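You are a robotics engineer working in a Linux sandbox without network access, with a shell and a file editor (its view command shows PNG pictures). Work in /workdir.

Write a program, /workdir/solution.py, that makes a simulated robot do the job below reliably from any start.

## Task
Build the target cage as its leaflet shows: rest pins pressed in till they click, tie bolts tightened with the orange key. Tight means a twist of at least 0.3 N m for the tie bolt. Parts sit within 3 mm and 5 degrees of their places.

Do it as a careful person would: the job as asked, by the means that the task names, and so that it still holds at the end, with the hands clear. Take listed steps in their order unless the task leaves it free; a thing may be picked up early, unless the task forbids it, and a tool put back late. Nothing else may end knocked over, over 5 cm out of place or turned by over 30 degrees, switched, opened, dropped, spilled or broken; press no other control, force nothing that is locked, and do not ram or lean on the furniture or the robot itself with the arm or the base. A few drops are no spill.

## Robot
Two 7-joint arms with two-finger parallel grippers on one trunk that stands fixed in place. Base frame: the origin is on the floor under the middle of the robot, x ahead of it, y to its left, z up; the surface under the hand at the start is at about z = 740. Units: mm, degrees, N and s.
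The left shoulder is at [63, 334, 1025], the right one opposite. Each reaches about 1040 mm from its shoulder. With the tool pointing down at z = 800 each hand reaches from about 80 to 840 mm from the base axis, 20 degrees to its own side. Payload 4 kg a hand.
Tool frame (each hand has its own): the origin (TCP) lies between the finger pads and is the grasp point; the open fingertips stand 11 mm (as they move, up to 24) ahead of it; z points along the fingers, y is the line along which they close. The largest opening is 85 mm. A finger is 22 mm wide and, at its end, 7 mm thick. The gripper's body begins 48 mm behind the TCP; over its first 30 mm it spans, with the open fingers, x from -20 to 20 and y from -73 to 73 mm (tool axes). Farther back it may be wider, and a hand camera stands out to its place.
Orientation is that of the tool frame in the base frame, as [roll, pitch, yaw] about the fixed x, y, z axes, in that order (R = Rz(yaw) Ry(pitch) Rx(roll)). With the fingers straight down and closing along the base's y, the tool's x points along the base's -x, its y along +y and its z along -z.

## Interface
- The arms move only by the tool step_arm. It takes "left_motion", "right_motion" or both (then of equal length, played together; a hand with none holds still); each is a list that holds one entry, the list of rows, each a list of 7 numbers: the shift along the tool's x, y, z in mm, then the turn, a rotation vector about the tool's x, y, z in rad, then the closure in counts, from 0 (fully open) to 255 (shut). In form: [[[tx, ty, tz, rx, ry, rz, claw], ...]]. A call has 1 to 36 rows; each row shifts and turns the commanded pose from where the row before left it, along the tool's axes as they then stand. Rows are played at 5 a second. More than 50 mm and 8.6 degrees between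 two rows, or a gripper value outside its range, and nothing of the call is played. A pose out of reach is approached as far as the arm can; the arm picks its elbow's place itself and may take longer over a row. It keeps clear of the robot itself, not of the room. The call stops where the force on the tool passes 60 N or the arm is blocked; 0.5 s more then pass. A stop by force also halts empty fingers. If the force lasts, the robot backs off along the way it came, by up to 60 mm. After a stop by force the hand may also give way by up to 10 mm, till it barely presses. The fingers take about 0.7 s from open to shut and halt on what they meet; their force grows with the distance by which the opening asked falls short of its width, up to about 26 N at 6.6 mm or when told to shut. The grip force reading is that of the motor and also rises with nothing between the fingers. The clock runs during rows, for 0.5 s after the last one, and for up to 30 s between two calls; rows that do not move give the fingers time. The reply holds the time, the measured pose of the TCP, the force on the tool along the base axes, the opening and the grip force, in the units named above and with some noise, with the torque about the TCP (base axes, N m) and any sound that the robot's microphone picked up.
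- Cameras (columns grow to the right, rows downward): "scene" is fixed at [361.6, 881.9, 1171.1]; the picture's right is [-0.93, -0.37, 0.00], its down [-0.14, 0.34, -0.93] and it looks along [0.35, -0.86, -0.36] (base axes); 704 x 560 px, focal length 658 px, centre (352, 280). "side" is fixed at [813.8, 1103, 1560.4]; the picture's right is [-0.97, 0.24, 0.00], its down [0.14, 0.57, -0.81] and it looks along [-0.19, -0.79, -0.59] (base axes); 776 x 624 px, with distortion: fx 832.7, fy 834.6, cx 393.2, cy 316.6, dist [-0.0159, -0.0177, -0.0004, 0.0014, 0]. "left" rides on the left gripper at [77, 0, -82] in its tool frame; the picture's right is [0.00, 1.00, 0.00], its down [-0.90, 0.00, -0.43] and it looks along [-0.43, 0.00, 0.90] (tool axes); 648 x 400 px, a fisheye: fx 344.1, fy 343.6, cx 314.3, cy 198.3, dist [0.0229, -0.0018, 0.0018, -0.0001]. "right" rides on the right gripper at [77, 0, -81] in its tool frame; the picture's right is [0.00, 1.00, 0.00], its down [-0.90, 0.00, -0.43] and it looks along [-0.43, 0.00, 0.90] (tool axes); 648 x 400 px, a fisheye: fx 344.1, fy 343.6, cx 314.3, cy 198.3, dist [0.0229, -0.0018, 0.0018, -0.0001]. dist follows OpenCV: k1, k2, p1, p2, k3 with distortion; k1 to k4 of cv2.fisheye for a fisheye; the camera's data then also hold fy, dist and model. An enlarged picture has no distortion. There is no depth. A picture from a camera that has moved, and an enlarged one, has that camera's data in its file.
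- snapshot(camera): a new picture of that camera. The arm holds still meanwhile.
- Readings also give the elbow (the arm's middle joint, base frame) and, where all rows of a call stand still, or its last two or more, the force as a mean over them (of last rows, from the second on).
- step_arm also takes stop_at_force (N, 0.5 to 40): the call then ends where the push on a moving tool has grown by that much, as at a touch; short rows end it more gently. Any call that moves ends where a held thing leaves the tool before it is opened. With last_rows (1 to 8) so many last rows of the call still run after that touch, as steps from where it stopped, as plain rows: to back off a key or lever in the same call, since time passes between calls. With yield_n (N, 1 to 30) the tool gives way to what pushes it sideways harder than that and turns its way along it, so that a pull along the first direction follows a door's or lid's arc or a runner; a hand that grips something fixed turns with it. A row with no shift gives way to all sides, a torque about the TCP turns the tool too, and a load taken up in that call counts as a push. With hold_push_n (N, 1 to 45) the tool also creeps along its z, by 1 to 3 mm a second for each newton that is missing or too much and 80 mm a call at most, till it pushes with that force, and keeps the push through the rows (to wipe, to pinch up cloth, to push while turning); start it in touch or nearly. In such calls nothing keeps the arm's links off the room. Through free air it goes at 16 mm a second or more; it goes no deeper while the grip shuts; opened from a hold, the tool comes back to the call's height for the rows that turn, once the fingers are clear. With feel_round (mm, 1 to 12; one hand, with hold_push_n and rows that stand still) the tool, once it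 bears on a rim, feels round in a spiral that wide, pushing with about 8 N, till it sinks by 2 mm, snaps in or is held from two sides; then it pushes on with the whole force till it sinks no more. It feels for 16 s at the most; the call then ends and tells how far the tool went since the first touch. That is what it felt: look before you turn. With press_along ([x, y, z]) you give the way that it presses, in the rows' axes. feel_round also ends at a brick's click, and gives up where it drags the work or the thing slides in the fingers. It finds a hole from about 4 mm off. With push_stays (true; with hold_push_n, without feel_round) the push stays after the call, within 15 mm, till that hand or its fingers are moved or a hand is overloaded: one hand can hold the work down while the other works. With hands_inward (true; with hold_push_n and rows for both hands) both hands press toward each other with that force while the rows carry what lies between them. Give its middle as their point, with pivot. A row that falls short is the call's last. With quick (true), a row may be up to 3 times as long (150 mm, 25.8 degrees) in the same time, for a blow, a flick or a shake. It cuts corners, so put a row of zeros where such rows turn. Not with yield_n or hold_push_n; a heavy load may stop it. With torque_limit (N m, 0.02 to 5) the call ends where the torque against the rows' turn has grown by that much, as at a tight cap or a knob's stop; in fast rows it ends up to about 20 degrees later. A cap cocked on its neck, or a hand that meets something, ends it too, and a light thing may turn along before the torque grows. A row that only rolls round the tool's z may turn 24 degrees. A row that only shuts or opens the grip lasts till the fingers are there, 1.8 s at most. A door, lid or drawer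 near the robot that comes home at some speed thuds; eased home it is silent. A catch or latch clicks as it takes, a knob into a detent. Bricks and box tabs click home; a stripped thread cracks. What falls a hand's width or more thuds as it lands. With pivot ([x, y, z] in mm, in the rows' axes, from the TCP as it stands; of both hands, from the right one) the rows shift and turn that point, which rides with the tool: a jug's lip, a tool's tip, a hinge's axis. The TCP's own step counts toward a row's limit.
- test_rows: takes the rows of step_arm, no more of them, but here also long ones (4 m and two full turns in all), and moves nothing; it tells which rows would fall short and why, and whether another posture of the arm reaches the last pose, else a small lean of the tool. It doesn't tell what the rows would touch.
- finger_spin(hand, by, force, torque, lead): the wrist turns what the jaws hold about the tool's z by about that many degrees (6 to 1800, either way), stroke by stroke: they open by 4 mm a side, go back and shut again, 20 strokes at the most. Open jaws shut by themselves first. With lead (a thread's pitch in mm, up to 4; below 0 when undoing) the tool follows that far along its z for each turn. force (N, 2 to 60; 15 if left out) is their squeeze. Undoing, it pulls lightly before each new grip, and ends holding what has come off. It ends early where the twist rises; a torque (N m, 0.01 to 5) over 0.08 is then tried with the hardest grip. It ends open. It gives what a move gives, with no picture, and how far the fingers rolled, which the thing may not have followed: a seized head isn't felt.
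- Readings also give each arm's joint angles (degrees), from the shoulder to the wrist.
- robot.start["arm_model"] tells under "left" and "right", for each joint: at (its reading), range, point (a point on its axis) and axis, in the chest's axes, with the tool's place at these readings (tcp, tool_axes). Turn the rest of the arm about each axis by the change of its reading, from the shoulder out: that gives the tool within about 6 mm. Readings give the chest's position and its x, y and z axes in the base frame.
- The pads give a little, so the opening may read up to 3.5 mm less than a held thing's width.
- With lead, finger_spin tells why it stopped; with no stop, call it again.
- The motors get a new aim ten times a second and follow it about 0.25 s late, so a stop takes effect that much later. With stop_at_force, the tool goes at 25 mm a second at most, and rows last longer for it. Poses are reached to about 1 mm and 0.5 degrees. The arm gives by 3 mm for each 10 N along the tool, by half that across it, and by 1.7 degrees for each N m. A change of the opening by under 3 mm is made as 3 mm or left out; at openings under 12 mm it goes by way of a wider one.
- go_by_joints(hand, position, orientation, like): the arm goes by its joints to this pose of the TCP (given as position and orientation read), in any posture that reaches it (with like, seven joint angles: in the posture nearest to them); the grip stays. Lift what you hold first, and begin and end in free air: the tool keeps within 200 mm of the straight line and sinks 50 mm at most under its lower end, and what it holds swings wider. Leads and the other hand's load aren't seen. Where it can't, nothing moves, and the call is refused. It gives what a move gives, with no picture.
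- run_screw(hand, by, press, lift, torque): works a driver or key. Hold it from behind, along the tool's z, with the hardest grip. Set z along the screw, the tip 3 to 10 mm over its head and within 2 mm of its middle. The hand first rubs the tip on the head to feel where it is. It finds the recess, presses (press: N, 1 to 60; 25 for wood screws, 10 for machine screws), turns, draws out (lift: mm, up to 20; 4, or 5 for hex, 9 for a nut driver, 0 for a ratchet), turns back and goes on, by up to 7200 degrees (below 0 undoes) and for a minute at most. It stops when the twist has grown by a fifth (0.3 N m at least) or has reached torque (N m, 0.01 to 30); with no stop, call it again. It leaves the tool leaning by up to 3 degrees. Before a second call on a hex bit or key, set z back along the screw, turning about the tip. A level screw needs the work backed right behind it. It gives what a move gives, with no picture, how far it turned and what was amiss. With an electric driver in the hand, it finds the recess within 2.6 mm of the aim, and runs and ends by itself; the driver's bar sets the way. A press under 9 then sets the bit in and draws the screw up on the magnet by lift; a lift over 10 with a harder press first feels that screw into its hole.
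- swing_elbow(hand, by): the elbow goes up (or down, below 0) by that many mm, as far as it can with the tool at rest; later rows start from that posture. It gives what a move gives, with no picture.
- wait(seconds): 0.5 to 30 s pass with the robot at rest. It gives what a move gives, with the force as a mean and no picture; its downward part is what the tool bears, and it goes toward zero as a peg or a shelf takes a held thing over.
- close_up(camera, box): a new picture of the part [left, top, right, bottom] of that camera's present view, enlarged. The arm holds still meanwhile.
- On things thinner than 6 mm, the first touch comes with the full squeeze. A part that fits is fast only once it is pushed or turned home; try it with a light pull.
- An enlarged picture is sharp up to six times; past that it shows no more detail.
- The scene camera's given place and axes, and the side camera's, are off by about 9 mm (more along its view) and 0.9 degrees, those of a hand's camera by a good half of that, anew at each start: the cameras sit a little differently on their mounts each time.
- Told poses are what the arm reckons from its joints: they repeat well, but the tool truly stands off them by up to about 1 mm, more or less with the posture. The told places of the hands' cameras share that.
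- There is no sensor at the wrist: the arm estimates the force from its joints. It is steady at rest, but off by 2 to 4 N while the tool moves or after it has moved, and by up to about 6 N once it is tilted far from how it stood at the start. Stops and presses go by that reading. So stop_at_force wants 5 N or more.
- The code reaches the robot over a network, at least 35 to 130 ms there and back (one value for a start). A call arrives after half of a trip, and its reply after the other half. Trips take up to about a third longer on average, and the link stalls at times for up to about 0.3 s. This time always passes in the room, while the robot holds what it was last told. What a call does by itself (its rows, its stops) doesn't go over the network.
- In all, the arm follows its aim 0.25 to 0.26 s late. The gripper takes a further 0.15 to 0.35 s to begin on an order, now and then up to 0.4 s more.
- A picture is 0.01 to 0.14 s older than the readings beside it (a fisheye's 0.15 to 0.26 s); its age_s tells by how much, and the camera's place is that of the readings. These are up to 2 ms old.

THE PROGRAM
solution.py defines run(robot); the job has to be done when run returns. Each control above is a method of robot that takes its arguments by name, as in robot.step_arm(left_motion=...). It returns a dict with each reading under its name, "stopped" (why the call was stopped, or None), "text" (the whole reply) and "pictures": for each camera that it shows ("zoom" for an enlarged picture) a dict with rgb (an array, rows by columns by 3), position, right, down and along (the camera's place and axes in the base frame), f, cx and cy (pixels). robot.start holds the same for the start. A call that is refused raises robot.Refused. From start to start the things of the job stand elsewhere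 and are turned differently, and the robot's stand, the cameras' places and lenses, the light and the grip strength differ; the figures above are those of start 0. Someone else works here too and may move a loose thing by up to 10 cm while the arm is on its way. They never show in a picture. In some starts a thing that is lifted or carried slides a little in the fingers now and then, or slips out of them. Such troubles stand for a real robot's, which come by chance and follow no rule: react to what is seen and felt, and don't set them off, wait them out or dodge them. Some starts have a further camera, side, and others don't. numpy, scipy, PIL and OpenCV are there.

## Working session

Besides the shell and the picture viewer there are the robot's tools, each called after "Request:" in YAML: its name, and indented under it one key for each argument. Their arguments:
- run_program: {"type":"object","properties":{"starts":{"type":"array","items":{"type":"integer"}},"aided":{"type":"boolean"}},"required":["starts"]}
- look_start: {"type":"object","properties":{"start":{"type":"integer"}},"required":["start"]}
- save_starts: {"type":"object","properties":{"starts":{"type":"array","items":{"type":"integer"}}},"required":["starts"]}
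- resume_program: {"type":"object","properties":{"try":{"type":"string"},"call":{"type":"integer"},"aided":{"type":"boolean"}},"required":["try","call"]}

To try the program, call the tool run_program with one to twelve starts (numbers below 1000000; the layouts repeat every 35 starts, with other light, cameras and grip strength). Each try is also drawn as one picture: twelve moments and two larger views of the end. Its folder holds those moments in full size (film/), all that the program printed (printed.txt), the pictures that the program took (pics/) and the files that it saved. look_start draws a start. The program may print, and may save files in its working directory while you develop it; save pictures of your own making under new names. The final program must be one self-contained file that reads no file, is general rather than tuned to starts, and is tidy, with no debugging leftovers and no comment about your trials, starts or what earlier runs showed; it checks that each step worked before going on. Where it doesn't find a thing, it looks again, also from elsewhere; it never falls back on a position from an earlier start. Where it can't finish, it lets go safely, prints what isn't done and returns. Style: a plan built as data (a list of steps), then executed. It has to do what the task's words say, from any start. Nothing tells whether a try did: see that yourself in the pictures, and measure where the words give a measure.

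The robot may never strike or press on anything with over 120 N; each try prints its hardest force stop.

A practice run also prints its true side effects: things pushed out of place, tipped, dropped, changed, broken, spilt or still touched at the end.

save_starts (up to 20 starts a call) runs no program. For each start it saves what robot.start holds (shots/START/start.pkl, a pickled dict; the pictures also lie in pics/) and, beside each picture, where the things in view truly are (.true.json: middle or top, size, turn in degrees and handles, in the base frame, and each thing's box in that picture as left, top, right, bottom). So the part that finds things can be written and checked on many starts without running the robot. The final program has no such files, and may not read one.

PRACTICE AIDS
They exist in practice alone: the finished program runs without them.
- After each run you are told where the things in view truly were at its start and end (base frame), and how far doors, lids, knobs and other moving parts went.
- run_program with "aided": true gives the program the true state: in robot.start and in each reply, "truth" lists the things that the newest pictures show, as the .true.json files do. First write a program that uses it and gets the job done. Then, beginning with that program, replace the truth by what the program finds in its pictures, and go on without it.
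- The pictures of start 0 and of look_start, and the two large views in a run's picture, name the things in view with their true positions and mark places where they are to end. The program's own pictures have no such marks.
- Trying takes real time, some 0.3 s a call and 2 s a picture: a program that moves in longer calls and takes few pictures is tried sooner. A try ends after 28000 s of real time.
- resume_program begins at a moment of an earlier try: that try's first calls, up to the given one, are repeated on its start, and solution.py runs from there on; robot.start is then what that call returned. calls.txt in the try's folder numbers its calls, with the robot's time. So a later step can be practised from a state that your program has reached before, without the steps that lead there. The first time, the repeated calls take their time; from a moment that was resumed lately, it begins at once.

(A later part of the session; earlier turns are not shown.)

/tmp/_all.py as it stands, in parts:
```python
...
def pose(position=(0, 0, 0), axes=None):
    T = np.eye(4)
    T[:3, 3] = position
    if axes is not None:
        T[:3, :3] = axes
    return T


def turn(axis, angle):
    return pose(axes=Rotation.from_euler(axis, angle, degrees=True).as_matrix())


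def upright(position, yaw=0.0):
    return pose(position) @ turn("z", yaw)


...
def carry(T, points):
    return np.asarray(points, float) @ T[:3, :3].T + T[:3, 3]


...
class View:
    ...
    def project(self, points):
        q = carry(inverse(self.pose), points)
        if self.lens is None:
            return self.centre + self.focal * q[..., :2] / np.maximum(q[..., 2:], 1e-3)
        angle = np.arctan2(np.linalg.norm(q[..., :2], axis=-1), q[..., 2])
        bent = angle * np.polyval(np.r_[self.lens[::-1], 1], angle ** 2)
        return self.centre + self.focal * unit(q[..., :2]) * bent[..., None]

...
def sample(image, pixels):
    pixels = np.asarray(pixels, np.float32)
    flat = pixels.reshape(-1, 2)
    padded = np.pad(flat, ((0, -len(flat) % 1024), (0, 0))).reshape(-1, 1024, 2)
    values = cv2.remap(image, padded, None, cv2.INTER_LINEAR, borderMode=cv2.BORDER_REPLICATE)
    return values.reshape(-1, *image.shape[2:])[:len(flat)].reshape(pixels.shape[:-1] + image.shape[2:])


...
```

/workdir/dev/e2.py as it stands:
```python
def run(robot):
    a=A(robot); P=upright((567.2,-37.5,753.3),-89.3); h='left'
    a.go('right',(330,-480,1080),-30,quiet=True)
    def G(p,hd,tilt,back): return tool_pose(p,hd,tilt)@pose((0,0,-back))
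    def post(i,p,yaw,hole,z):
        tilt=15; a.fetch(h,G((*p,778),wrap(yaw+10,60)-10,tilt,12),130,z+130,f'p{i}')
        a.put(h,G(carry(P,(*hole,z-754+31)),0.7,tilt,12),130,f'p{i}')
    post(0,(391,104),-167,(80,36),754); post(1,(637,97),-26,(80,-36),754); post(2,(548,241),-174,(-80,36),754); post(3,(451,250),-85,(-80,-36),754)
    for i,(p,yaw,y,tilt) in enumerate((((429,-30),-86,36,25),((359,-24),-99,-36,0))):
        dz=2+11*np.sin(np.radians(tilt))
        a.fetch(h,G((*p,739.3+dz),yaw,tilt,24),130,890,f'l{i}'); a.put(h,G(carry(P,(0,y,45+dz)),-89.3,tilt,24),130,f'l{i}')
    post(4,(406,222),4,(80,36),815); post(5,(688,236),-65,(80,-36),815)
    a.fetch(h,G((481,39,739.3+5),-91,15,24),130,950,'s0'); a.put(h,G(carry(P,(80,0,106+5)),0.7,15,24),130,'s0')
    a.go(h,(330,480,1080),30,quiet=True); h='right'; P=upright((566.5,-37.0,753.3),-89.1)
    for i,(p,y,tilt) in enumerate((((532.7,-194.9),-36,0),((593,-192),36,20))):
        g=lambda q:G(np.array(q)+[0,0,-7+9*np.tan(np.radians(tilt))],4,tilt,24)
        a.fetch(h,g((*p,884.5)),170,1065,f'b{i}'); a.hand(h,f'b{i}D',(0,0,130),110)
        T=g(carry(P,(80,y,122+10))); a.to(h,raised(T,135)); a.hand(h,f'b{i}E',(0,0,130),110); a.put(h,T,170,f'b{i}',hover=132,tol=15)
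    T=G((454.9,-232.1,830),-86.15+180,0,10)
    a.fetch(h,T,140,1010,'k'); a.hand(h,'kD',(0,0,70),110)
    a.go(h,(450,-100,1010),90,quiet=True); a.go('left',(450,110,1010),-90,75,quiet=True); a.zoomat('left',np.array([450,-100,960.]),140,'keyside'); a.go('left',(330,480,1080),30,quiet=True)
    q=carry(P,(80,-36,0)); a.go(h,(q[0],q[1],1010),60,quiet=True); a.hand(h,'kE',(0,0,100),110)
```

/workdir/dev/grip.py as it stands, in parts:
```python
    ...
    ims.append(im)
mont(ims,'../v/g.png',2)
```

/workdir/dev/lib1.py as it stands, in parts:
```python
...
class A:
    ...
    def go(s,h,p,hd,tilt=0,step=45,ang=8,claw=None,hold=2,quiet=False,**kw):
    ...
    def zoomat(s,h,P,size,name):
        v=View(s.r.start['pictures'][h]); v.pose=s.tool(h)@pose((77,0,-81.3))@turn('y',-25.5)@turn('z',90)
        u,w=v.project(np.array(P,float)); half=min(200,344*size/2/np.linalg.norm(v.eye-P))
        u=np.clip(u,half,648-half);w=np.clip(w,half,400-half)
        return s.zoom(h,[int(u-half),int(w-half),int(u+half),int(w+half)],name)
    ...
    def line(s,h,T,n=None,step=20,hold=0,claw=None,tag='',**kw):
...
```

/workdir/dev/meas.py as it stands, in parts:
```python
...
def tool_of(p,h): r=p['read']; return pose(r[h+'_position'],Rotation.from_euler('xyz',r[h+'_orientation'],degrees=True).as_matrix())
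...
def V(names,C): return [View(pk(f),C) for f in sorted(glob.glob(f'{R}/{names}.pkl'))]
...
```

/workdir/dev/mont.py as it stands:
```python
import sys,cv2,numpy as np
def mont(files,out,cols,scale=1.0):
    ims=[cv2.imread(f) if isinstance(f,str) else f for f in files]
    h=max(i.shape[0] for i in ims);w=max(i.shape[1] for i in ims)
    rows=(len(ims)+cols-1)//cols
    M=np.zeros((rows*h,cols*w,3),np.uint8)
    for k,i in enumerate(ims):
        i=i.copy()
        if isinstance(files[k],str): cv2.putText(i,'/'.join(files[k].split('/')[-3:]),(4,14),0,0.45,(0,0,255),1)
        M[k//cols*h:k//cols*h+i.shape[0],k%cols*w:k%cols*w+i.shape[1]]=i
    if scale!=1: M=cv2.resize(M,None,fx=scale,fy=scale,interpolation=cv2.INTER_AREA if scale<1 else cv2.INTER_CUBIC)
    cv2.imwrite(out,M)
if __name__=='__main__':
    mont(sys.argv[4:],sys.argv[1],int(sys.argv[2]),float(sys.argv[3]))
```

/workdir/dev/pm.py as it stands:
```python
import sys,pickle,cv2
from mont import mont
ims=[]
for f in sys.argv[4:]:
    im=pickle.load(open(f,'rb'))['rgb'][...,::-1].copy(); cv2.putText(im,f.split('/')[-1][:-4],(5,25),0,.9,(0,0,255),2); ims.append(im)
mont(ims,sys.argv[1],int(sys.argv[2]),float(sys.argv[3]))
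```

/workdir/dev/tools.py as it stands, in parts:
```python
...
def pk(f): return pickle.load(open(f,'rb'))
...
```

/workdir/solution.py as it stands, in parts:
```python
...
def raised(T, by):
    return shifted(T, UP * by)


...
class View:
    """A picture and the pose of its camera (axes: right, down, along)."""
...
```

```bash
cd /workdir; grep -v 'retry\|^rise\|^lift' runs/008_start7/printed.txt | sed 's/stopped in row.*as much/STOP/; s/ M \[[^]]*\]//' | cut -c1-150 | head -90; python dev/pm.py v/g.png 4 0.6 runs/008_start7/{p1B,p3B,p3C,l0A,l0B,l0C,l1B,p5B,s0B,s0C,b0A,b0E}.pkl
```

```text
p0 down [387.7, 102.9, 789.5] e [-0.3 -0.4 -0.1] F [1.1, -1.5, 0.8] w 42.0 0.0   dt 1.4
grip [387.6, 102.9, 789.6] e [-0.4 -0.4  0. ] F [0.95, -1.49, 0.86] w 22.0 44.0   dt 1.8
hover [600.7, -116.6, 805.5] e [-0.4  0.5 -0.4] F [-0.17, -0.79, -0.24] w 22.0 43.1   dt 1.4
p0 guard [600.2, -117.1, 796.7] e [-0.9 -0.   3.8] F [-3.5, -0.3, 6.2] w 22.0 43.9   dt 1.6
grip [600.1, -116.9, 796.8] e [-1.   0.2  3.9] F [0.48, -1.2, 0.64] w 42.0 0.0   dt 2.0
up [600.6, -117.1, 862.6] e [-0.5 -0.  -0.3] F [-0.41, -0.15, 0.11] w 42.0 0.0   dt 1.4
p1 down [634.4, 97.9, 790.9] e [ 0.2 -0.5  1.3] F [-0.2, -0.4, 0.4] w 42.0 0.0   dt 1.3
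grip [634.4, 97.8, 791.1] e [ 0.2 -0.6  1.5] F [-0.21, -0.38, 0.38] w 22.0 44.1   dt 1.7
hover [528.6, -118.7, 806.3] e [-0.5 -0.7  0.4] F [0.42, -0.65, -0.96] w 22.0 43.5   dt 1.3
p1 guard [529.0, -118.4, 798.1] e [-0.1 -0.4  5.2] F [1.0, -1.1, 2.0] w 22.0 44.4 STOP  dt 2.0
grip [529.0, -118.4, 798.1] e [0. 0. 0.] F [1.01, -1.33, 1.71] w 42.0 0.0   dt 1.2
up [528.5, -118.3, 868.0] e [-0.5  0.1 -0.1] F [-0.4, -0.57, 0.15] w 42.5 0.0   dt 1.3
p2 down [545.2, 240.3, 789.3] e [ 0.3 -0.4 -0.3] F [-0.5, -0.1, 1.2] w 42.0 0.1   dt 1.3
grip [545.2, 240.2, 789.7] e [ 0.3 -0.5  0.1] F [-0.46, -0.09, 1.21] w 22.0 43.7   dt 1.6
hover [598.6, 42.6, 805.4] e [-0.5 -0.3 -0.5] F [0.06, -0.55, -0.76] w 22.0 43.7   dt 1.3
p2 guard [599.2, 42.3, 796.4] e [ 0.1 -0.6  3.5] F [-2.2, 0.5, 5.7] w 22.0 43.7   dt 1.7
grip [599.1, 42.3, 796.4] e [-0.  -0.6  3.5] F [-0.85, -0.15, 0.69] w 42.0 0.0   dt 1.6
up [599.0, 42.8, 863.3] e [-0.1 -0.1  0.4] F [-0.25, -0.8, 0.34] w 42.0 0.0   dt 1.3
p3 down [447.6, 250.9, 789.0] e [-0.6 -0.4 -0.6] F [0.1, 0.2, -0.1] w 42.0 0.0   dt 1.3
grip [447.3, 250.8, 789.3] e [-0.9 -0.5 -0.3] F [0.29, -0.33, 0.58] w 22.0 43.8   dt 1.4
hover [526.5, 42.7, 805.7] e [-0.6  0.7 -0.2] F [0.12, -0.92, -0.59] w 0.0 35.7   dt 1.3
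p3 guard [526.8, 42.0, 793.2] e [-0.3 -0.   0.3] F [0.1, -0.7, -0.1] w 0.0 35.6   dt 1.7
grip [526.8, 42.0, 793.0] e [-0.3 -0.   0.1] F [0.03, -0.64, -0.07] w 42.0 0.0   dt 1.3
up [527.1, 42.0, 863.4] e [-0.  -0.   0.5] F [-0.86, -0.88, 0.83] w 42.0 0.0   dt 1.4
l0 down [427.6, -19.9, 767.9] e [-0.7 -0.   0.2] F [0.5, -1.7, 0.9] w 42.0 0.0   dt 1.5
grip [427.6, -19.8, 768.1] e [-0.7  0.1  0.4] F [0.75, -1.3, 0.98] w 24.0 44.1   dt 1.4
hover [602.6, -26.7, 836.7] e [-0.5  0.2 -0. ] F [0.84, -2.21, -1.64] w 24.0 43.7   dt 1.4
l0 guard [603.0, -27.0, 826.9] e [-0.1 -0.1  3.2] F [-1.4, -0.5, 4.1] w 24.0 43.8   dt 1.6
grip [603.0, -27.0, 826.9] e [-0.1 -0.1  3.2] F [0.2, -1.23, 0.25] w 41.2 0.1   dt 2.0
up [602.9, -26.6, 894.2] e [-0.2  0.3  0.5] F [-0.31, -1.28, 0.95] w 41.2 0.1   dt 1.4
l1 down [357.9, -24.1, 765.0] e [-1.1 -0.1 -0.3] F [0.1, -0.8, 0.6] w 41.2 0.0   dt 1.5
grip [358.3, -23.9, 765.2] e [-0.7  0.1 -0.1] F [0.4, -0.81, 0.75] w 24.0 43.8   dt 1.4
hover [530.8, -37.8, 834.1] e [-0.4  0.1 -0.2] F [0.61, -1.43, -1.87] w 24.0 43.8   dt 1.3
l1 guard [530.8, -38.0, 823.9] e [-0.4 -0.1  2.6] F [-0.4, -0.5, -0.1] w 24.0 43.9 STOP  dt 1.9
grip [530.9, -37.8, 824.1] e [0.1 0.2 0.2] F [-0.66, -0.43, 0.67] w 42.5 0.1   dt 1.3
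up [530.6, -38.2, 894.1] e [-0.2 -0.2  0.2] F [0.49, -0.64, 1.39] w 42.5 0.0   dt 1.4
p4 down [402.8, 221.8, 790.3] e [-0.1  0.   0.7] F [0.8, -1.5, 0.9] w 42.5 0.1   dt 1.7
grip [403.2, 221.8, 789.7] e [0.3 0.  0.1] F [0.17, -0.81, 0.0] w 22.0 44.1   dt 1.9
hover [601.3, -116.8, 867.5] e [0.2 0.3 0.6] F [0.15, -0.99, -1.05] w 22.0 43.9   dt 1.3
p4 guard [601.3, -117.0, 858.0] e [0.2 0.1 4.1] F [-1.6, 1.3, 5.4] w 22.0 43.9   dt 1.7
grip [601.2, -116.9, 857.9] e [0.1 0.2 4. ] F [-0.04, 0.07, 0.51] w 42.0 0.0   dt 1.9
up [601.0, -116.9, 924.0] e [-0.1  0.2  0.1] F [0.55, -0.88, 0.52] w 42.0 0.0   dt 1.4
p5 down [685.2, 236.6, 790.2] e [0.3 0.3 0.6] F [0.2, -1.8, -0.5] w 42.0 0.0   dt 1.7
grip [685.0, 236.7, 790.7] e [0.1 0.4 1.1] F [-0.81, -1.24, 0.18] w 22.0 43.7   dt 1.2
hover [530.4, -117.8, 870.3] e [1.3 0.2 3.4] F [0.21, -1.31, 2.74] w 22.0 43.5   dt 1.4
p5 guard [531.1, -121.3, 868.4] e [ 2.  -3.3 14.5] F [-0.9, 0.1, 3.2] w 22.0 44.0 STOP  dt 1.7
p5 guard [531.1, -121.2, 868.4] e [ 0.5 -3.2 14.5] F [0.1, 1.2, 3.3] w 22.0 43.4 STOP  dt 1.6
p5 guard [529.9, -120.9, 869.0] e [ 2.3 -2.9 15.1] F [-0.5, 1.1, 5.1] w 22.0 43.7 STOP  dt 1.6
p5 guard [529.2, -117.1, 869.7] e [ 0.1 -0.6 15.8] F [0.3, -1.0, 4.0] w 22.0 43.5 STOP  dt 1.6
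p5 guard [529.4, -119.3, 868.8] e [ 0.3  0.2 14.9] F [0.2, -0.7, 4.5] w 22.0 43.8 STOP  dt 1.7
p5 guard [530.3, -116.6, 869.8] e [-0.3 -0.1 15.9] F [0.6, 0.0, 4.7] w 22.0 44.0 STOP  dt 1.4
p5 guard [528.8, -120.9, 868.6] e [ 1.2 -1.4 14.7] F [-0.2, 0.5, 3.5] w 22.0 43.4 STOP  dt 1.7
p5 guard [528.8, -119.8, 868.6] e [ 1.2 -3.3 14.7] F [-0.2, 0.4, 4.1] w 22.0 44.2 STOP  dt 1.5
p5 guard [530.3, -120.8, 868.8] e [-0.3 -1.3 14.9] F [-1.4, 0.6, 4.0] w 22.0 43.8 STOP  dt 1.5
grip [530.3, -119.9, 868.9] e [0.  0.9 0.1] F [0.54, -0.54, 1.19] w 42.5 0.1   dt 2.0
up [530.4, -118.9, 936.1] e [ 0.1  1.9 -2.7] F [-0.51, -1.19, 0.39] w 42.0 0.1   dt 1.4
s0 down [480.1, 44.9, 771.0] e [-1.  -0.3  3.5] F [-1.1, -0.9, 7.8] w 42.5 0.3   dt 1.9
grip [481.7, 44.8, 770.1] e [ 0.6 -0.4  2.6] F [1.39, -1.36, 5.63] w 24.0 43.6   dt 1.2
hover [562.1, -117.2, 897.4] e [ 0.1  0.4 -0.1] F [-0.03, -1.54, -0.28] w 24.0 43.3   dt 1.3
s0 guard [562.5, -117.7, 890.0] e [ 0.5 -0.1  5.5] F [-1.1, 0.2, 6.0] w 24.0 44.4   dt 1.7
s0 guard [564.0, -117.8, 890.1] e [ 0.5 -0.2  5.6] F [-1.7, -1.9, 0.7] w 24.0 43.9 STOP  dt 1.5
s0 guard [560.9, -117.5, 890.0] e [0.4 0.1 5.5] F [0.6, -0.2, 5.0] w 24.0 44.2   dt 1.2
s0 guard [561.7, -116.5, 890.2] e [-0.3 -0.4  5.7] F [-1.5, -1.9, 6.0] w 24.0 43.8   dt 1.2
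s0 guard [562.6, -118.6, 890.3] e [0.6 0.5 5.8] F [-0.2, 0.5, 0.1] w 24.0 43.4 STOP  dt 1.4
s0 guard [562.4, -116.8, 890.0] e [-1.1 -0.7  5.5] F [0.5, -1.6, 1.1] w 24.0 43.9 STOP  dt 1.5
s0 guard [561.3, -118.5, 890.3] e [0.8 0.6 5.8] F [-0.7, -1.2, 0.4] w 24.0 43.7 STOP  dt 1.5
s0 guard [560.7, -117.1, 889.8] e [ 0.2 -1.   5.3] F [0.5, -0.8, 5.9] w 24.0 43.6   dt 1.2
grip [560.7, -117.1, 889.8] e [ 0.2 -1.   5.3] F [-0.32, -1.19, 0.46] w 42.0 0.0   dt 1.6
up [560.4, -116.1, 954.8] e [-0.1 -0.   0.3] F [0.13, -0.88, -0.18] w 42.0 0.1   dt 1.3
b0 down [532.5, -195.1, 901.2] e [-0.2 -0.2 -0.3] F [0.3, 0.1, 1.3] w 28.5 0.1   dt 1.8
grip [532.5, -195.1, 901.4] e [-0.2 -0.2 -0.1] F [0.29, 0.06, 1.23] w 13.2 43.6   dt 1.3
hover [531.6, -117.3, 1034.3] e [-0.2  0.3  0. ] F [-1.1, 0.9, 0.06] w 13.2 43.8   dt 1.2
Traceback (most recent call last):
  File "solution.py", line 506, in run
    T=g(carry(P,(80,y,122+10))); a.to(h,raised(T,135)); a.hand(h,f'b{i}E',(0,0,130),110); a.put(h,T,170,f'b{i}',hover=132,tol=15)
                                                                                          ~~~~~^^^^^^^^^^^^^^^^^^^^^^^^^^^^^^^^^^
  File "solution.py", line 484, in put
    s.line(h,raised(G,-extra),step=3,stop_at_force=7,tag=tag+' guard')
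    ~~~~~~^^^^^^^^^^^^^^^^^^^^^^^^^^^^^^^^^^^^^^^^^^^^^^^^^^^^^^^^^^^^
  File "solution.py", line 462, in line
    t0=s.last['t']; s.last=L=s.r.step_arm(**{h+'_motion':[rows]},**kw)
                             ~~~~~~~~~~~~^^^^^^^^^^^^^^^^^^^^^^^^^^^^^
```

View /workdir/v/g.png

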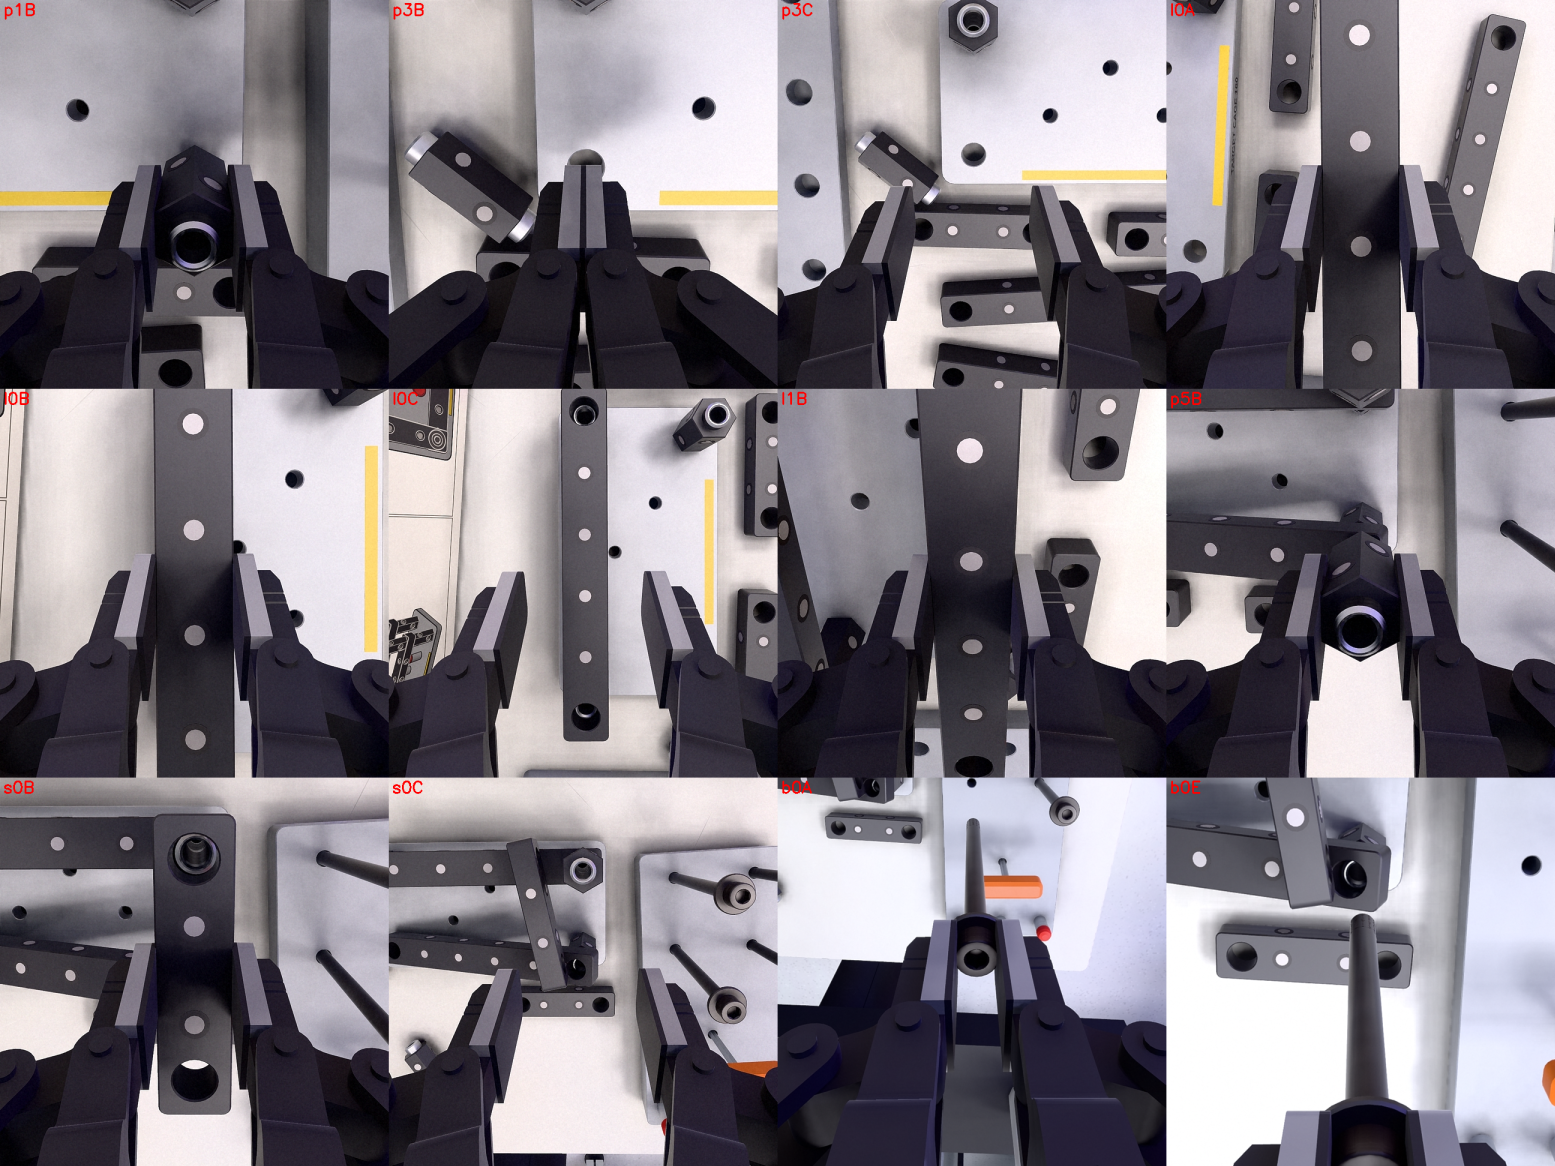

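```bash
cd /workdir; grep -n close_up runs/008_start7/calls.txt | sed -n 10,14p; python - <<'E'
import re
s=open('dev/lib1.py').read()
s=s.replace("v=View(s.r.start['pictures'][h]);","v=View(dict(right=[1,0,0],down=[0,1,0],along=[0,0,1],position=[0,0,0],f=344,cx=316,cy=199,model='fisheye',dist=[.023,0,0,0],rgb=np.zeros((400,648,3))));")
s=s.replace("s.line(h,raised(G,-extra),step=3,stop_at_force=7,tag=tag+' guard')\n        for","s.line(h,raised(G,-extra),step=5,stop_at_force=7,tag=tag+' guard')\n        for")
open('dev/lib1.py','w').write(s)
s=open('dev/e2.py').read()
s=s.replace("    a.go('right',(330,-480,1080),-30,quiet=True)\n","    a.claw['left']=130\n")
s=s.replace("post(0,(391,104),-167,(80,36),754); post(1,(637,97),-26,(80,-36),754); post(2,(548,241),-174,(-80,36),754); post(3,(451,250),-85,(-80,-36),754)","post(3,(392,176),146,(-80,-36),754)")
s=s.replace("G((481,39,739.3+5),-91,15,24)","G((476,-97.5,739.3+5),-90,15,24)")
open('dev/e3.py','w').write(s)
E
cat src/[abc]_*.py dev/lib1.py dev/e3.py > solution.py
```

```text
46:46 64.2 s close_up
49:49 67.4 s close_up
53:53 71.7 s close_up
59:59 80.4 s close_up
62:62 83.3 s close_up
```

Request:
resume_program:
  try: "runs/008_start7"
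  call: 52

```text
start 7: the program ran to its end; ended at 244 s after 128 calls; force stops 0; side effects: tc key is still touched; picture: runs/009_start7/film.png
truly, at the start (base frame, mm): cage base plate middle [567.0, -38.0, 747.0], turned -89.0 degrees; hexagon post middle [406.0, 222.0, 770.0], turned 4.0 degrees; hexagon post middle [637.0, 97.0, 770.0], turned -26.0 degrees; hexagon post middle [391.0, 104.0, 770.0], turned -167.0 degrees; hexagon post middle [332.0, 162.0, 770.0], turned 140.0 degrees; hexagon post middle [548.0, 241.0, 770.0], turned -174.0 degrees; hexagon post middle [451.0, 250.0, 770.0], turned -85.0 degrees; hexagon post middle [392.0, 176.0, 770.0], turned 146.0 degrees; hexagon post middle [688.0, 236.0, 770.0], turned -65.0 degrees; long cage bar middle [359.0, -24.0, 748.0], turned -99.0 degrees; short cage bar middle [476.0, -98.0, 748.0], turned -90.0 degrees; long cage bar middle [429.0, -30.0, 748.0], turned -86.0 degrees; short cage bar middle [481.0, 39.0, 748.0], turned -91.0 degrees; tie bolt middle [533.0, -195.0, 814.0], turned -86.0 degrees; tie bolt middle [537.0, -259.0, 814.0], turned -86.0 degrees; tie bolt middle [593.0, -192.0, 814.0], turned -86.0 degrees
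truly, at the end (base frame, mm): cage base plate middle [567.0, -38.0, 747.0], turned -89.0 degrees; hexagon post middle [604.0, -117.0, 837.0], turned 1.0 degrees; hexagon post middle [515.0, -106.0, 765.0], turned 106.0 degrees; hexagon post middle [604.0, -117.0, 776.0], turned -179.0 degrees; hexagon post middle [332.0, 162.0, 770.0], turned 140.0 degrees; hexagon post middle [602.0, 43.0, 776.0], turned -179.0 degrees; hexagon post middle [520.0, 89.0, 751.0], turned -40.0 degrees; hexagon post middle [510.0, 43.0, 766.0], turned -83.0 degrees; hexagon post middle [409.0, -144.0, 751.0], turned -120.0 degrees; long cage bar middle [418.0, -45.0, 752.0], turned -80.0 degrees; short cage bar middle [476.0, -98.0, 748.0], turned -90.0 degrees; long cage bar middle [603.0, -37.0, 807.0], turned -89.0 degrees; short cage bar middle [481.0, 39.0, 748.0], turned -91.0 degrees; tie bolt middle [532.0, -118.0, 819.0], turned -86.0 degrees; tie bolt middle [537.0, -259.0, 814.0], turned -86.0 degrees; tie bolt middle [604.0, -117.0, 819.0], turned -86.0 degrees
12] w 42.0 0.1   dt 1.4
up [562.4, -116.8, 955.4] e [0.4 0.8 0.9] F [0.42, -1.1, 0.21] M [0.24, -0.17, -0.02] w 42.0 0.1   dt 1.4
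rise [330.6, -480.4, 1080.2] e [ 0.  -0.1 -0.1] F [-1.32, -1.53, -0.11] M [0.21, -0.2, 0.0] w 85.2 0.0   dt 0.8
b0 down [532.7, -195.0, 901.1] e [ 0.  -0.1 -0.4] F [0.2, -0.6, 0.9] M [0.18, 0.0, -0.01] w 28.5 0.1   dt 1.8
grip [532.5, -194.9, 901.2] e [-0.2  0.  -0.3] F [0.48, -0.35, 1.19] M [0.18, 0.06, -0.02] w 13.2 43.9   dt 1.4
lift [532.7, -195.2, 1065.2] e [ 0.  -0.3  0.2] F [-0.39, -0.64, 0.18] M [0.06, -0.03, 0.0] w 13.2 44.0   dt 1.9
hover [531.2, -117.7, 1034.5] e [-0.6 -0.1  0.2] F [0.06, -0.4, 1.01] M [-0.01, 0.03, 0.15] w 13.2 43.8   dt 1.2
b0 guard [531.6, -118.2, 905.9] e [-0.2 -0.6  6.6] F [-0.6, -0.5, 2.7] M [0.17, -0.03, 0.24] w 13.2 43.9 stopped in row 27 (right hand): the force on the tool changed by as mu  dt 6.2
grip [531.6, -118.2, 905.8] e [ 0.   0.  -0.1] F [-0.37, -0.38, 2.11] M [0.18, -0.03, 0.25] w 28.5 0.0   dt 1.2
up [531.7, -117.4, 975.7] e [ 0.1  0.8 -0.2] F [-0.1, -0.55, 1.81] M [0.08, 0.01, -0.16] w 28.5 0.0   dt 1.3
rise [531.6, -117.4, 1064.7] e [ 0.   0.8 -0.3] F [-0.3, 0.7, -1.3] M [-0.12, -0.09, -0.06] w 28.5 0.1   dt 1.1
b1 down [584.7, -192.0, 903.3] e [-0.1  0.6 -0. ] F [1.0, 0.7, 1.6] M [-0.11, 0.08, -0.1] w 28.5 0.0   dt 1.9
grip [584.8, -192.1, 903.2] e [-0.   0.5 -0.1] F [0.99, 0.66, 1.5] M [-0.12, 0.09, -0.12] w 11.5 43.8   dt 1.3
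lift [585.1, -191.7, 1065.3] e [0.3 0.9 0.3] F [1.08, 0.7, 0.45] M [-0.1, 0.23, -0.14] w 11.5 43.5   dt 2.0
hover [595.8, -116.1, 1035.7] e [ 0.2  0.9 -0.4] F [1.04, 0.98, 1.18] M [-0.24, 0.12, -0.02] w 11.5 44.1   dt 1.2
b1 guard [596.2, -117.6, 907.8] e [ 0.6 -0.6  6.7] F [2.7, -1.0, 1.4] M [-0.11, 0.12, 0.04] w 11.2 43.9 stopped in row 27 (right hand): the force on the tool changed by as mu  dt 6.2
grip [595.3, -116.0, 907.5] e [-0.9  1.6 -0.3] F [1.97, -0.18, 1.1] M [0.03, 0.07, 0.05] w 28.5 0.1   dt 1.2
up [595.7, -116.6, 977.6] e [-0.5  1.  -0.2] F [0.35, 0.95, 0.81] M [-0.17, 0.19, -0.12] w 28.5 0.1   dt 1.4
rise [596.5, -116.7, 1009.3] e [ 0.3  0.9 -0.7] F [1.4, 0.5, 0.0] M [-0.11, 0.16, -0.13] w 28.5 0.0   dt 0.8
k down [454.2, -230.3, 839.5] e [-0.7  1.8 -0.5] F [-1.3, 0.7, 1.4] M [-0.16, -0.2, 0.12] w 38.5 0.1   dt 1.7
grip [454.2, -230.4, 839.7] e [-0.7  1.7 -0.3] F [-1.35, 0.68, 1.51] M [-0.15, -0.19, 0.11] w 16.0 43.1   dt 1.4
lift [454.4, -231.0, 1009.9] e [-0.5  1.1 -0.1] F [-1.03, -0.02, -0.01] M [-0.09, -0.21, -0.13] w 16.0 44.0   dt 1.9
```

```bash
cd /workdir; grep -v 'retry\|^rise\|^up' runs/009_start7/printed.txt | sed 's/stopped in row.*as mu/STOP/; s/ M \[[^]]*\]//' | cut -c1-150 | head -48; python dev/pm.py v/g.png 4 0.6 runs/009_start7/{p3B,p3C,l0C,l1B,l1C,p5B,b0C,b1A,b1E,b1C,keyside,kE}.pkl
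```

```text
p3 down [389.2, 177.8, 789.0] e [-0.2  0.1 -0.6] F [0.1, -1.9, -0.8] w 42.0 0.1   dt 1.3
grip [389.2, 177.8, 789.2] e [-0.2  0.1 -0.4] F [0.07, -2.03, -0.75] w 22.0 43.6   dt 1.4
lift [389.4, 177.9, 884.3] e [-0.   0.2  0.3] F [-0.5, -1.17, -0.15] w 22.0 43.6   dt 1.5
hover [526.7, 42.7, 805.7] e [-0.4  0.7 -0.2] F [0.47, -0.68, -1.14] w 22.0 43.8   dt 1.3
p3 guard [526.9, 42.2, 796.4] e [-0.2  0.2  3.5] F [1.1, -1.8, 1.2] w 22.0 43.8 STOPch  dt 1.6
grip [526.9, 42.2, 796.4] e [0. 0. 0.] F [1.21, -1.7, 0.87] w 42.0 0.1   dt 1.1
l0 down [428.4, -19.2, 767.1] e [ 0.1  0.7 -0.6] F [0.0, -1.9, 0.1] w 42.0 0.1   dt 1.5
grip [428.4, -19.3, 767.3] e [ 0.1  0.6 -0.4] F [0.08, -1.98, 0.39] w 24.0 43.9   dt 1.9
lift [428.1, -19.8, 889.4] e [-0.2  0.1 -0.6] F [-0.51, -1.44, -1.24] w 24.0 43.5   dt 1.8
hover [602.9, -26.9, 836.0] e [-0.2  0.  -0.7] F [-0.2, -1.15, -1.3] w 24.0 44.3   dt 1.4
l0 guard [602.9, -26.8, 826.3] e [-0.2  0.1  2.6] F [-1.5, -0.8, 4.9] w 24.0 43.6   dt 1.2
grip [602.8, -26.7, 826.3] e [-0.3  0.2  2.6] F [0.12, -1.78, 1.1] w 41.2 0.1   dt 2.0
l1 down [358.9, -23.7, 764.3] e [-0.1  0.3 -1. ] F [0.8, -1.1, 0.4] w 41.2 0.1   dt 1.5
grip [358.9, -23.7, 764.5] e [-0.1  0.3 -0.8] F [0.8, -0.71, 0.95] w 24.0 43.6   dt 1.2
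lift [358.9, -23.7, 889.1] e [-0.1  0.3 -0.9] F [0.52, 0.04, -0.84] w 24.0 43.3   dt 1.7
hover [530.7, -37.6, 833.7] e [-0.5  0.3 -0.6] F [0.66, -1.19, -2.08] w 24.0 43.5   dt 1.3
l1 guard [530.8, -37.7, 823.5] e [-0.4  0.2  2.2] F [0.7, -2.0, 2.7] w 24.0 43.6 STOPch  dt 1.5
grip [530.8, -37.7, 823.4] e [ 0.   0.  -0.1] F [0.69, -1.88, 2.45] w 42.5 0.1   dt 1.5
p4 down [402.0, 221.1, 789.5] e [-0.9 -0.7 -0.1] F [0.8, -1.3, 1.2] w 42.5 0.0   dt 1.8
grip [402.2, 221.1, 789.6] e [-0.7 -0.7  0. ] F [0.85, -1.17, 1.23] w 22.0 43.3   dt 1.8
lift [402.7, 221.6, 945.0] e [-0.2 -0.2  0. ] F [0.03, -0.28, 0.06] w 22.0 44.2   dt 1.8
hover [602.4, -116.6, 866.7] e [ 1.3  0.5 -0.2] F [0.09, -0.85, -1.03] w 22.0 43.8   dt 1.4
p4 guard [603.2, -116.4, 864.6] e [ 2.1  0.7 10.7] F [0.8, -0.8, -0.6] w 22.0 44.0 STOPch  dt 1.4
p4 guard [602.7, -117.3, 864.6] e [ 0.1 -0.2 10.7] F [0.7, -0.3, 1.8] w 22.0 43.6 STOPch  dt 1.5
p4 guard [599.1, -117.4, 857.5] e [-0.5 -0.3  3.6] F [-0.9, -0.7, 4.6] w 22.0 44.2   dt 1.6
grip [598.8, -117.1, 853.9] e [-0.8 -0.   0. ] F [-0.4, -0.8, 2.06] w 42.5 0.1   dt 1.1
p5 down [684.7, 236.5, 789.8] e [-0.2  0.2  0.2] F [-0.7, -0.1, -0.5] w 42.0 0.2   dt 1.7
grip [684.6, 236.7, 789.6] e [-0.3  0.4  0. ] F [-0.67, -0.11, -0.51] w 22.0 43.7   dt 1.7
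lift [684.8, 236.1, 945.2] e [-0.1 -0.2  0.2] F [-0.13, -0.8, -0.13] w 22.0 44.1   dt 1.7
hover [528.9, -117.8, 867.8] e [-0.2  0.2  0.9] F [0.04, -0.79, -0.92] w 22.0 43.4   dt 2.1
p5 guard [528.9, -118.0, 857.7] e [-0.2 -0.   3.8] F [-2.1, 1.2, 4.3] w 22.0 44.2   dt 1.3
grip [528.7, -118.0, 857.7] e [-0.4 -0.   3.8] F [-0.75, -0.06, -0.11] w 42.0 0.0   dt 1.6
s0 down [478.1, -92.7, 794.0] e [ 2.1 -1.4 26.5] F [-12.4, 7.8, 39.5] w 42.5 1.0   dt 2.0
grip [478.8, -97.6, 795.0] e [ 2.8 -6.3 27.5] F [-7.92, 4.7, 39.58] w 0.0 35.0   dt 1.8
lift [476.2, -90.8, 950.8] e [0.2 0.5 0.8] F [0.29, -1.8, 0.47] w 0.0 35.8   dt 2.0
hover [562.3, -116.6, 897.7] e [0.3 1.  0.2] F [0.4, -1.22, 0.68] w 0.0 35.5   dt 1.4
s0 guard [562.5, -116.6, 884.7] e [0.5 1.  0.2] F [-0.1, -0.8, 0.7] w 0.0 35.3   dt 1.2
grip [562.4, -116.7, 885.0] e [0.4 0.9 0.5] F [-0.15, -0.83, 0.66] w 42.0 0.1   dt 1.4
b0 down [532.7, -195.0, 901.1] e [ 0.  -0.1 -0.4] F [0.2, -0.6, 0.9] w 28.5 0.1   dt 1.8
grip [532.5, -194.9, 901.2] e [-0.2  0.  -0.3] F [0.48, -0.35, 1.19] w 13.2 43.9   dt 1.4
lift [532.7, -195.2, 1065.2] e [ 0.  -0.3  0.2] F [-0.39, -0.64, 0.18] w 13.2 44.0   dt 1.9
hover [531.2, -117.7, 1034.5] e [-0.6 -0.1  0.2] F [0.06, -0.4, 1.01] w 13.2 43.8   dt 1.2
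b0 guard [531.6, -118.2, 905.9] e [-0.2 -0.6  6.6] F [-0.6, -0.5, 2.7] w 13.2 43.9 STOP  dt 6.2
grip [531.6, -118.2, 905.8] e [ 0.   0.  -0.1] F [-0.37, -0.38, 2.11] w 28.5 0.0   dt 1.2
b1 down [584.7, -192.0, 903.3] e [-0.1  0.6 -0. ] F [1.0, 0.7, 1.6] w 28.5 0.0   dt 1.9
grip [584.8, -192.1, 903.2] e [-0.   0.5 -0.1] F [0.99, 0.66, 1.5] w 11.5 43.8   dt 1.3
lift [585.1, -191.7, 1065.3] e [0.3 0.9 0.3] F [1.08, 0.7, 0.45] w 11.5 43.5   dt 2.0
hover [595.8, -116.1, 1035.7] e [ 0.2  0.9 -0.4] F [1.04, 0.98, 1.18] w 11.5 44.1   dt 1.2
```

View /workdir/v/g.png

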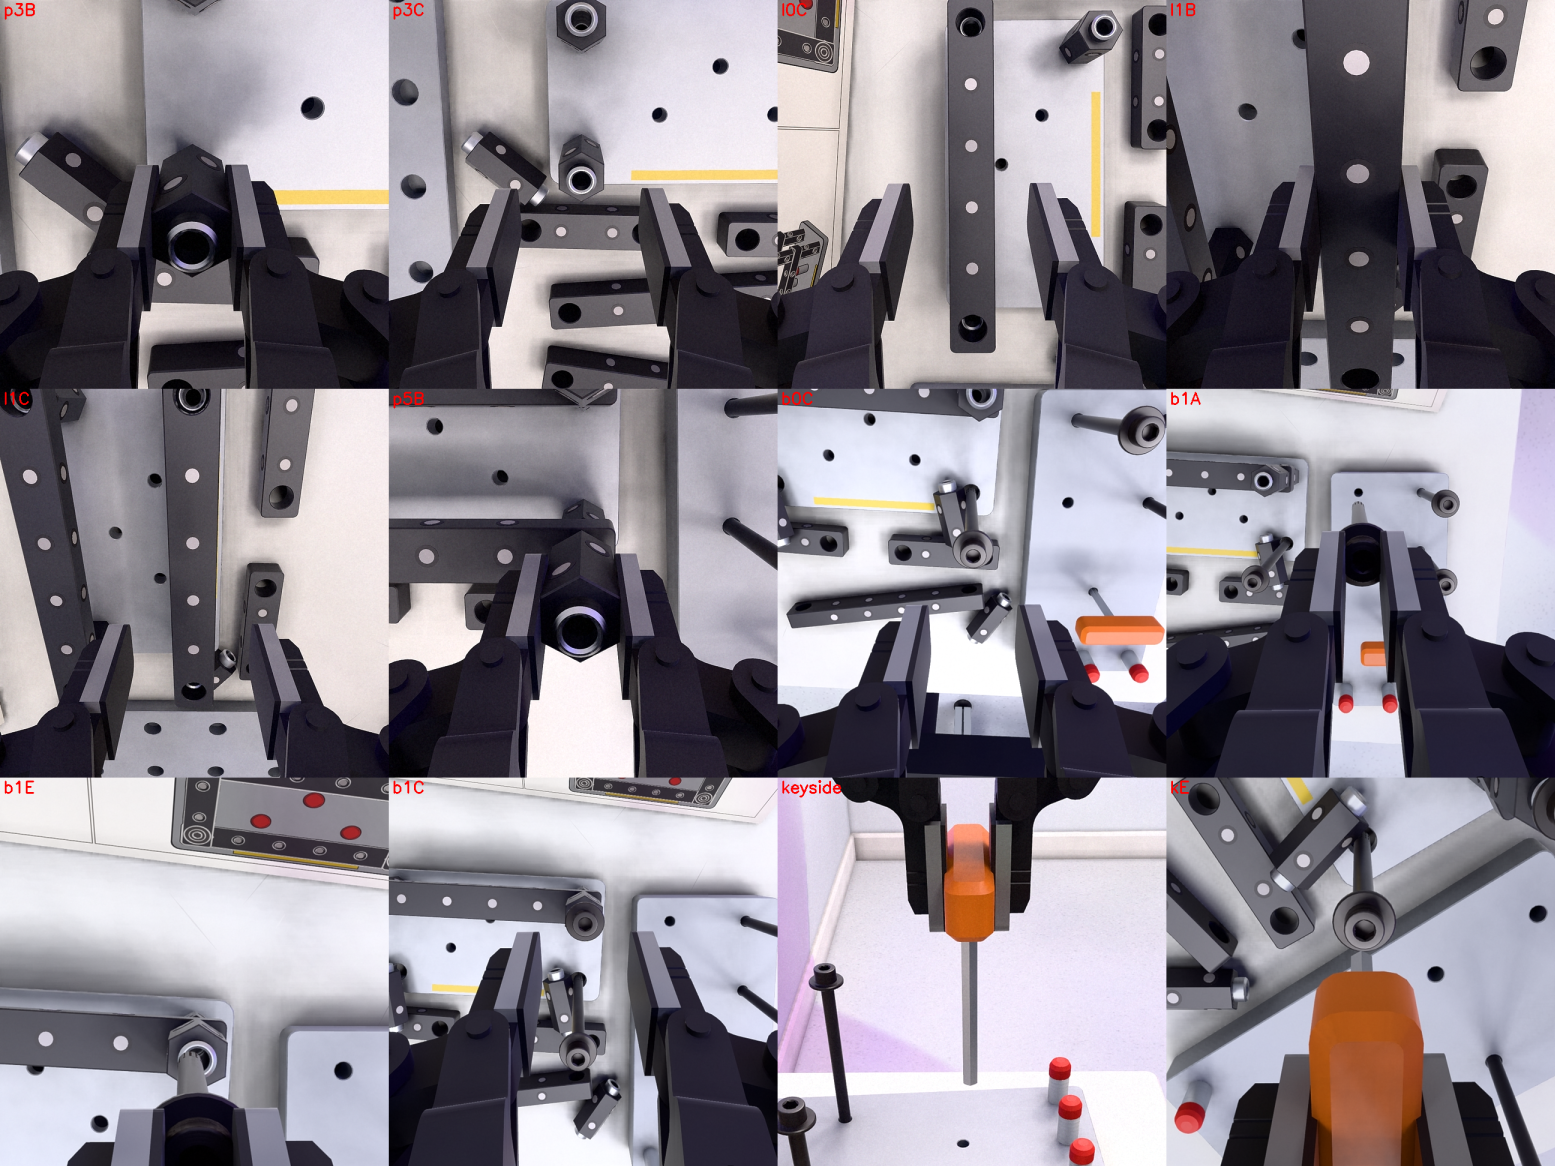

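```bash
cd /workdir/dev; cat > meas4.py <<'E'
from meas import *
Cs=pk('C7.pkl'); ims=[]
def rect(v,T,hx,hy,s,step=10,gam=1):
    a,b=np.meshgrid(np.arange(-hx*s,hx*s)/s,np.arange(hy*s,-hy*s,-1)/s)
    im=(255*(sample(v.rgb,v.project(carry(T,np.stack([a,b,0*a],-1))))[...,::-1]/255)**gam).astype(np.uint8).copy()
    for k in range(-hx//step*step,hx,step): cv2.line(im,(int((k+hx)*s),0),(int((k+hx)*s),8 if k%(5*step) else 2000),(0,160,0),1); k%(5*step) or cv2.putText(im,str(k),(int((k+hx)*s),22),0,.4,(0,0,255))
    for k in range(-hy//step*step,hy,step): cv2.line(im,(0,int((hy-k)*s)),(8 if k%(5*step) else 2000,int((hy-k)*s)),(0,160,0),1); k%(5*step) or cv2.putText(im,str(k),(10,int((hy-k)*s)),0,.4,(0,0,255))
    return im
p=pk('../runs/009_start7/keyside.pkl'); T=tool_of(p,'right'); ims.append(rect(View(p,Cs['l']),T@pose((0,0,10))@turn('y',90)@turn('z',90)@pose((0,-40,0)),60,60,5,2))
p=pk('../runs/007_start7/postC3.pkl'); ims.append(rect(View(p,Cs['l']),upright((562,-70,760),-125),30,30,10,1))
rk=V('rack?',Cs['r']); ims.append(rect(rk[0],upright((454.9,-231.1,769.5),3.85)@pose((50,0,0)),150,150,2,10))
p=pk('../runs/004_start0/leaf.pkl'); ims.append(p['rgb'][...,::-1].copy())
ims.append(cv2.imread('../shots/12/pics/000_scene.png')); ims.append(cv2.imread('../shots/12/pics/000_right.png'))
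mont(ims,'../v/g.png',3,.85)
E
python meas4.py
```

```text
(no output)
```

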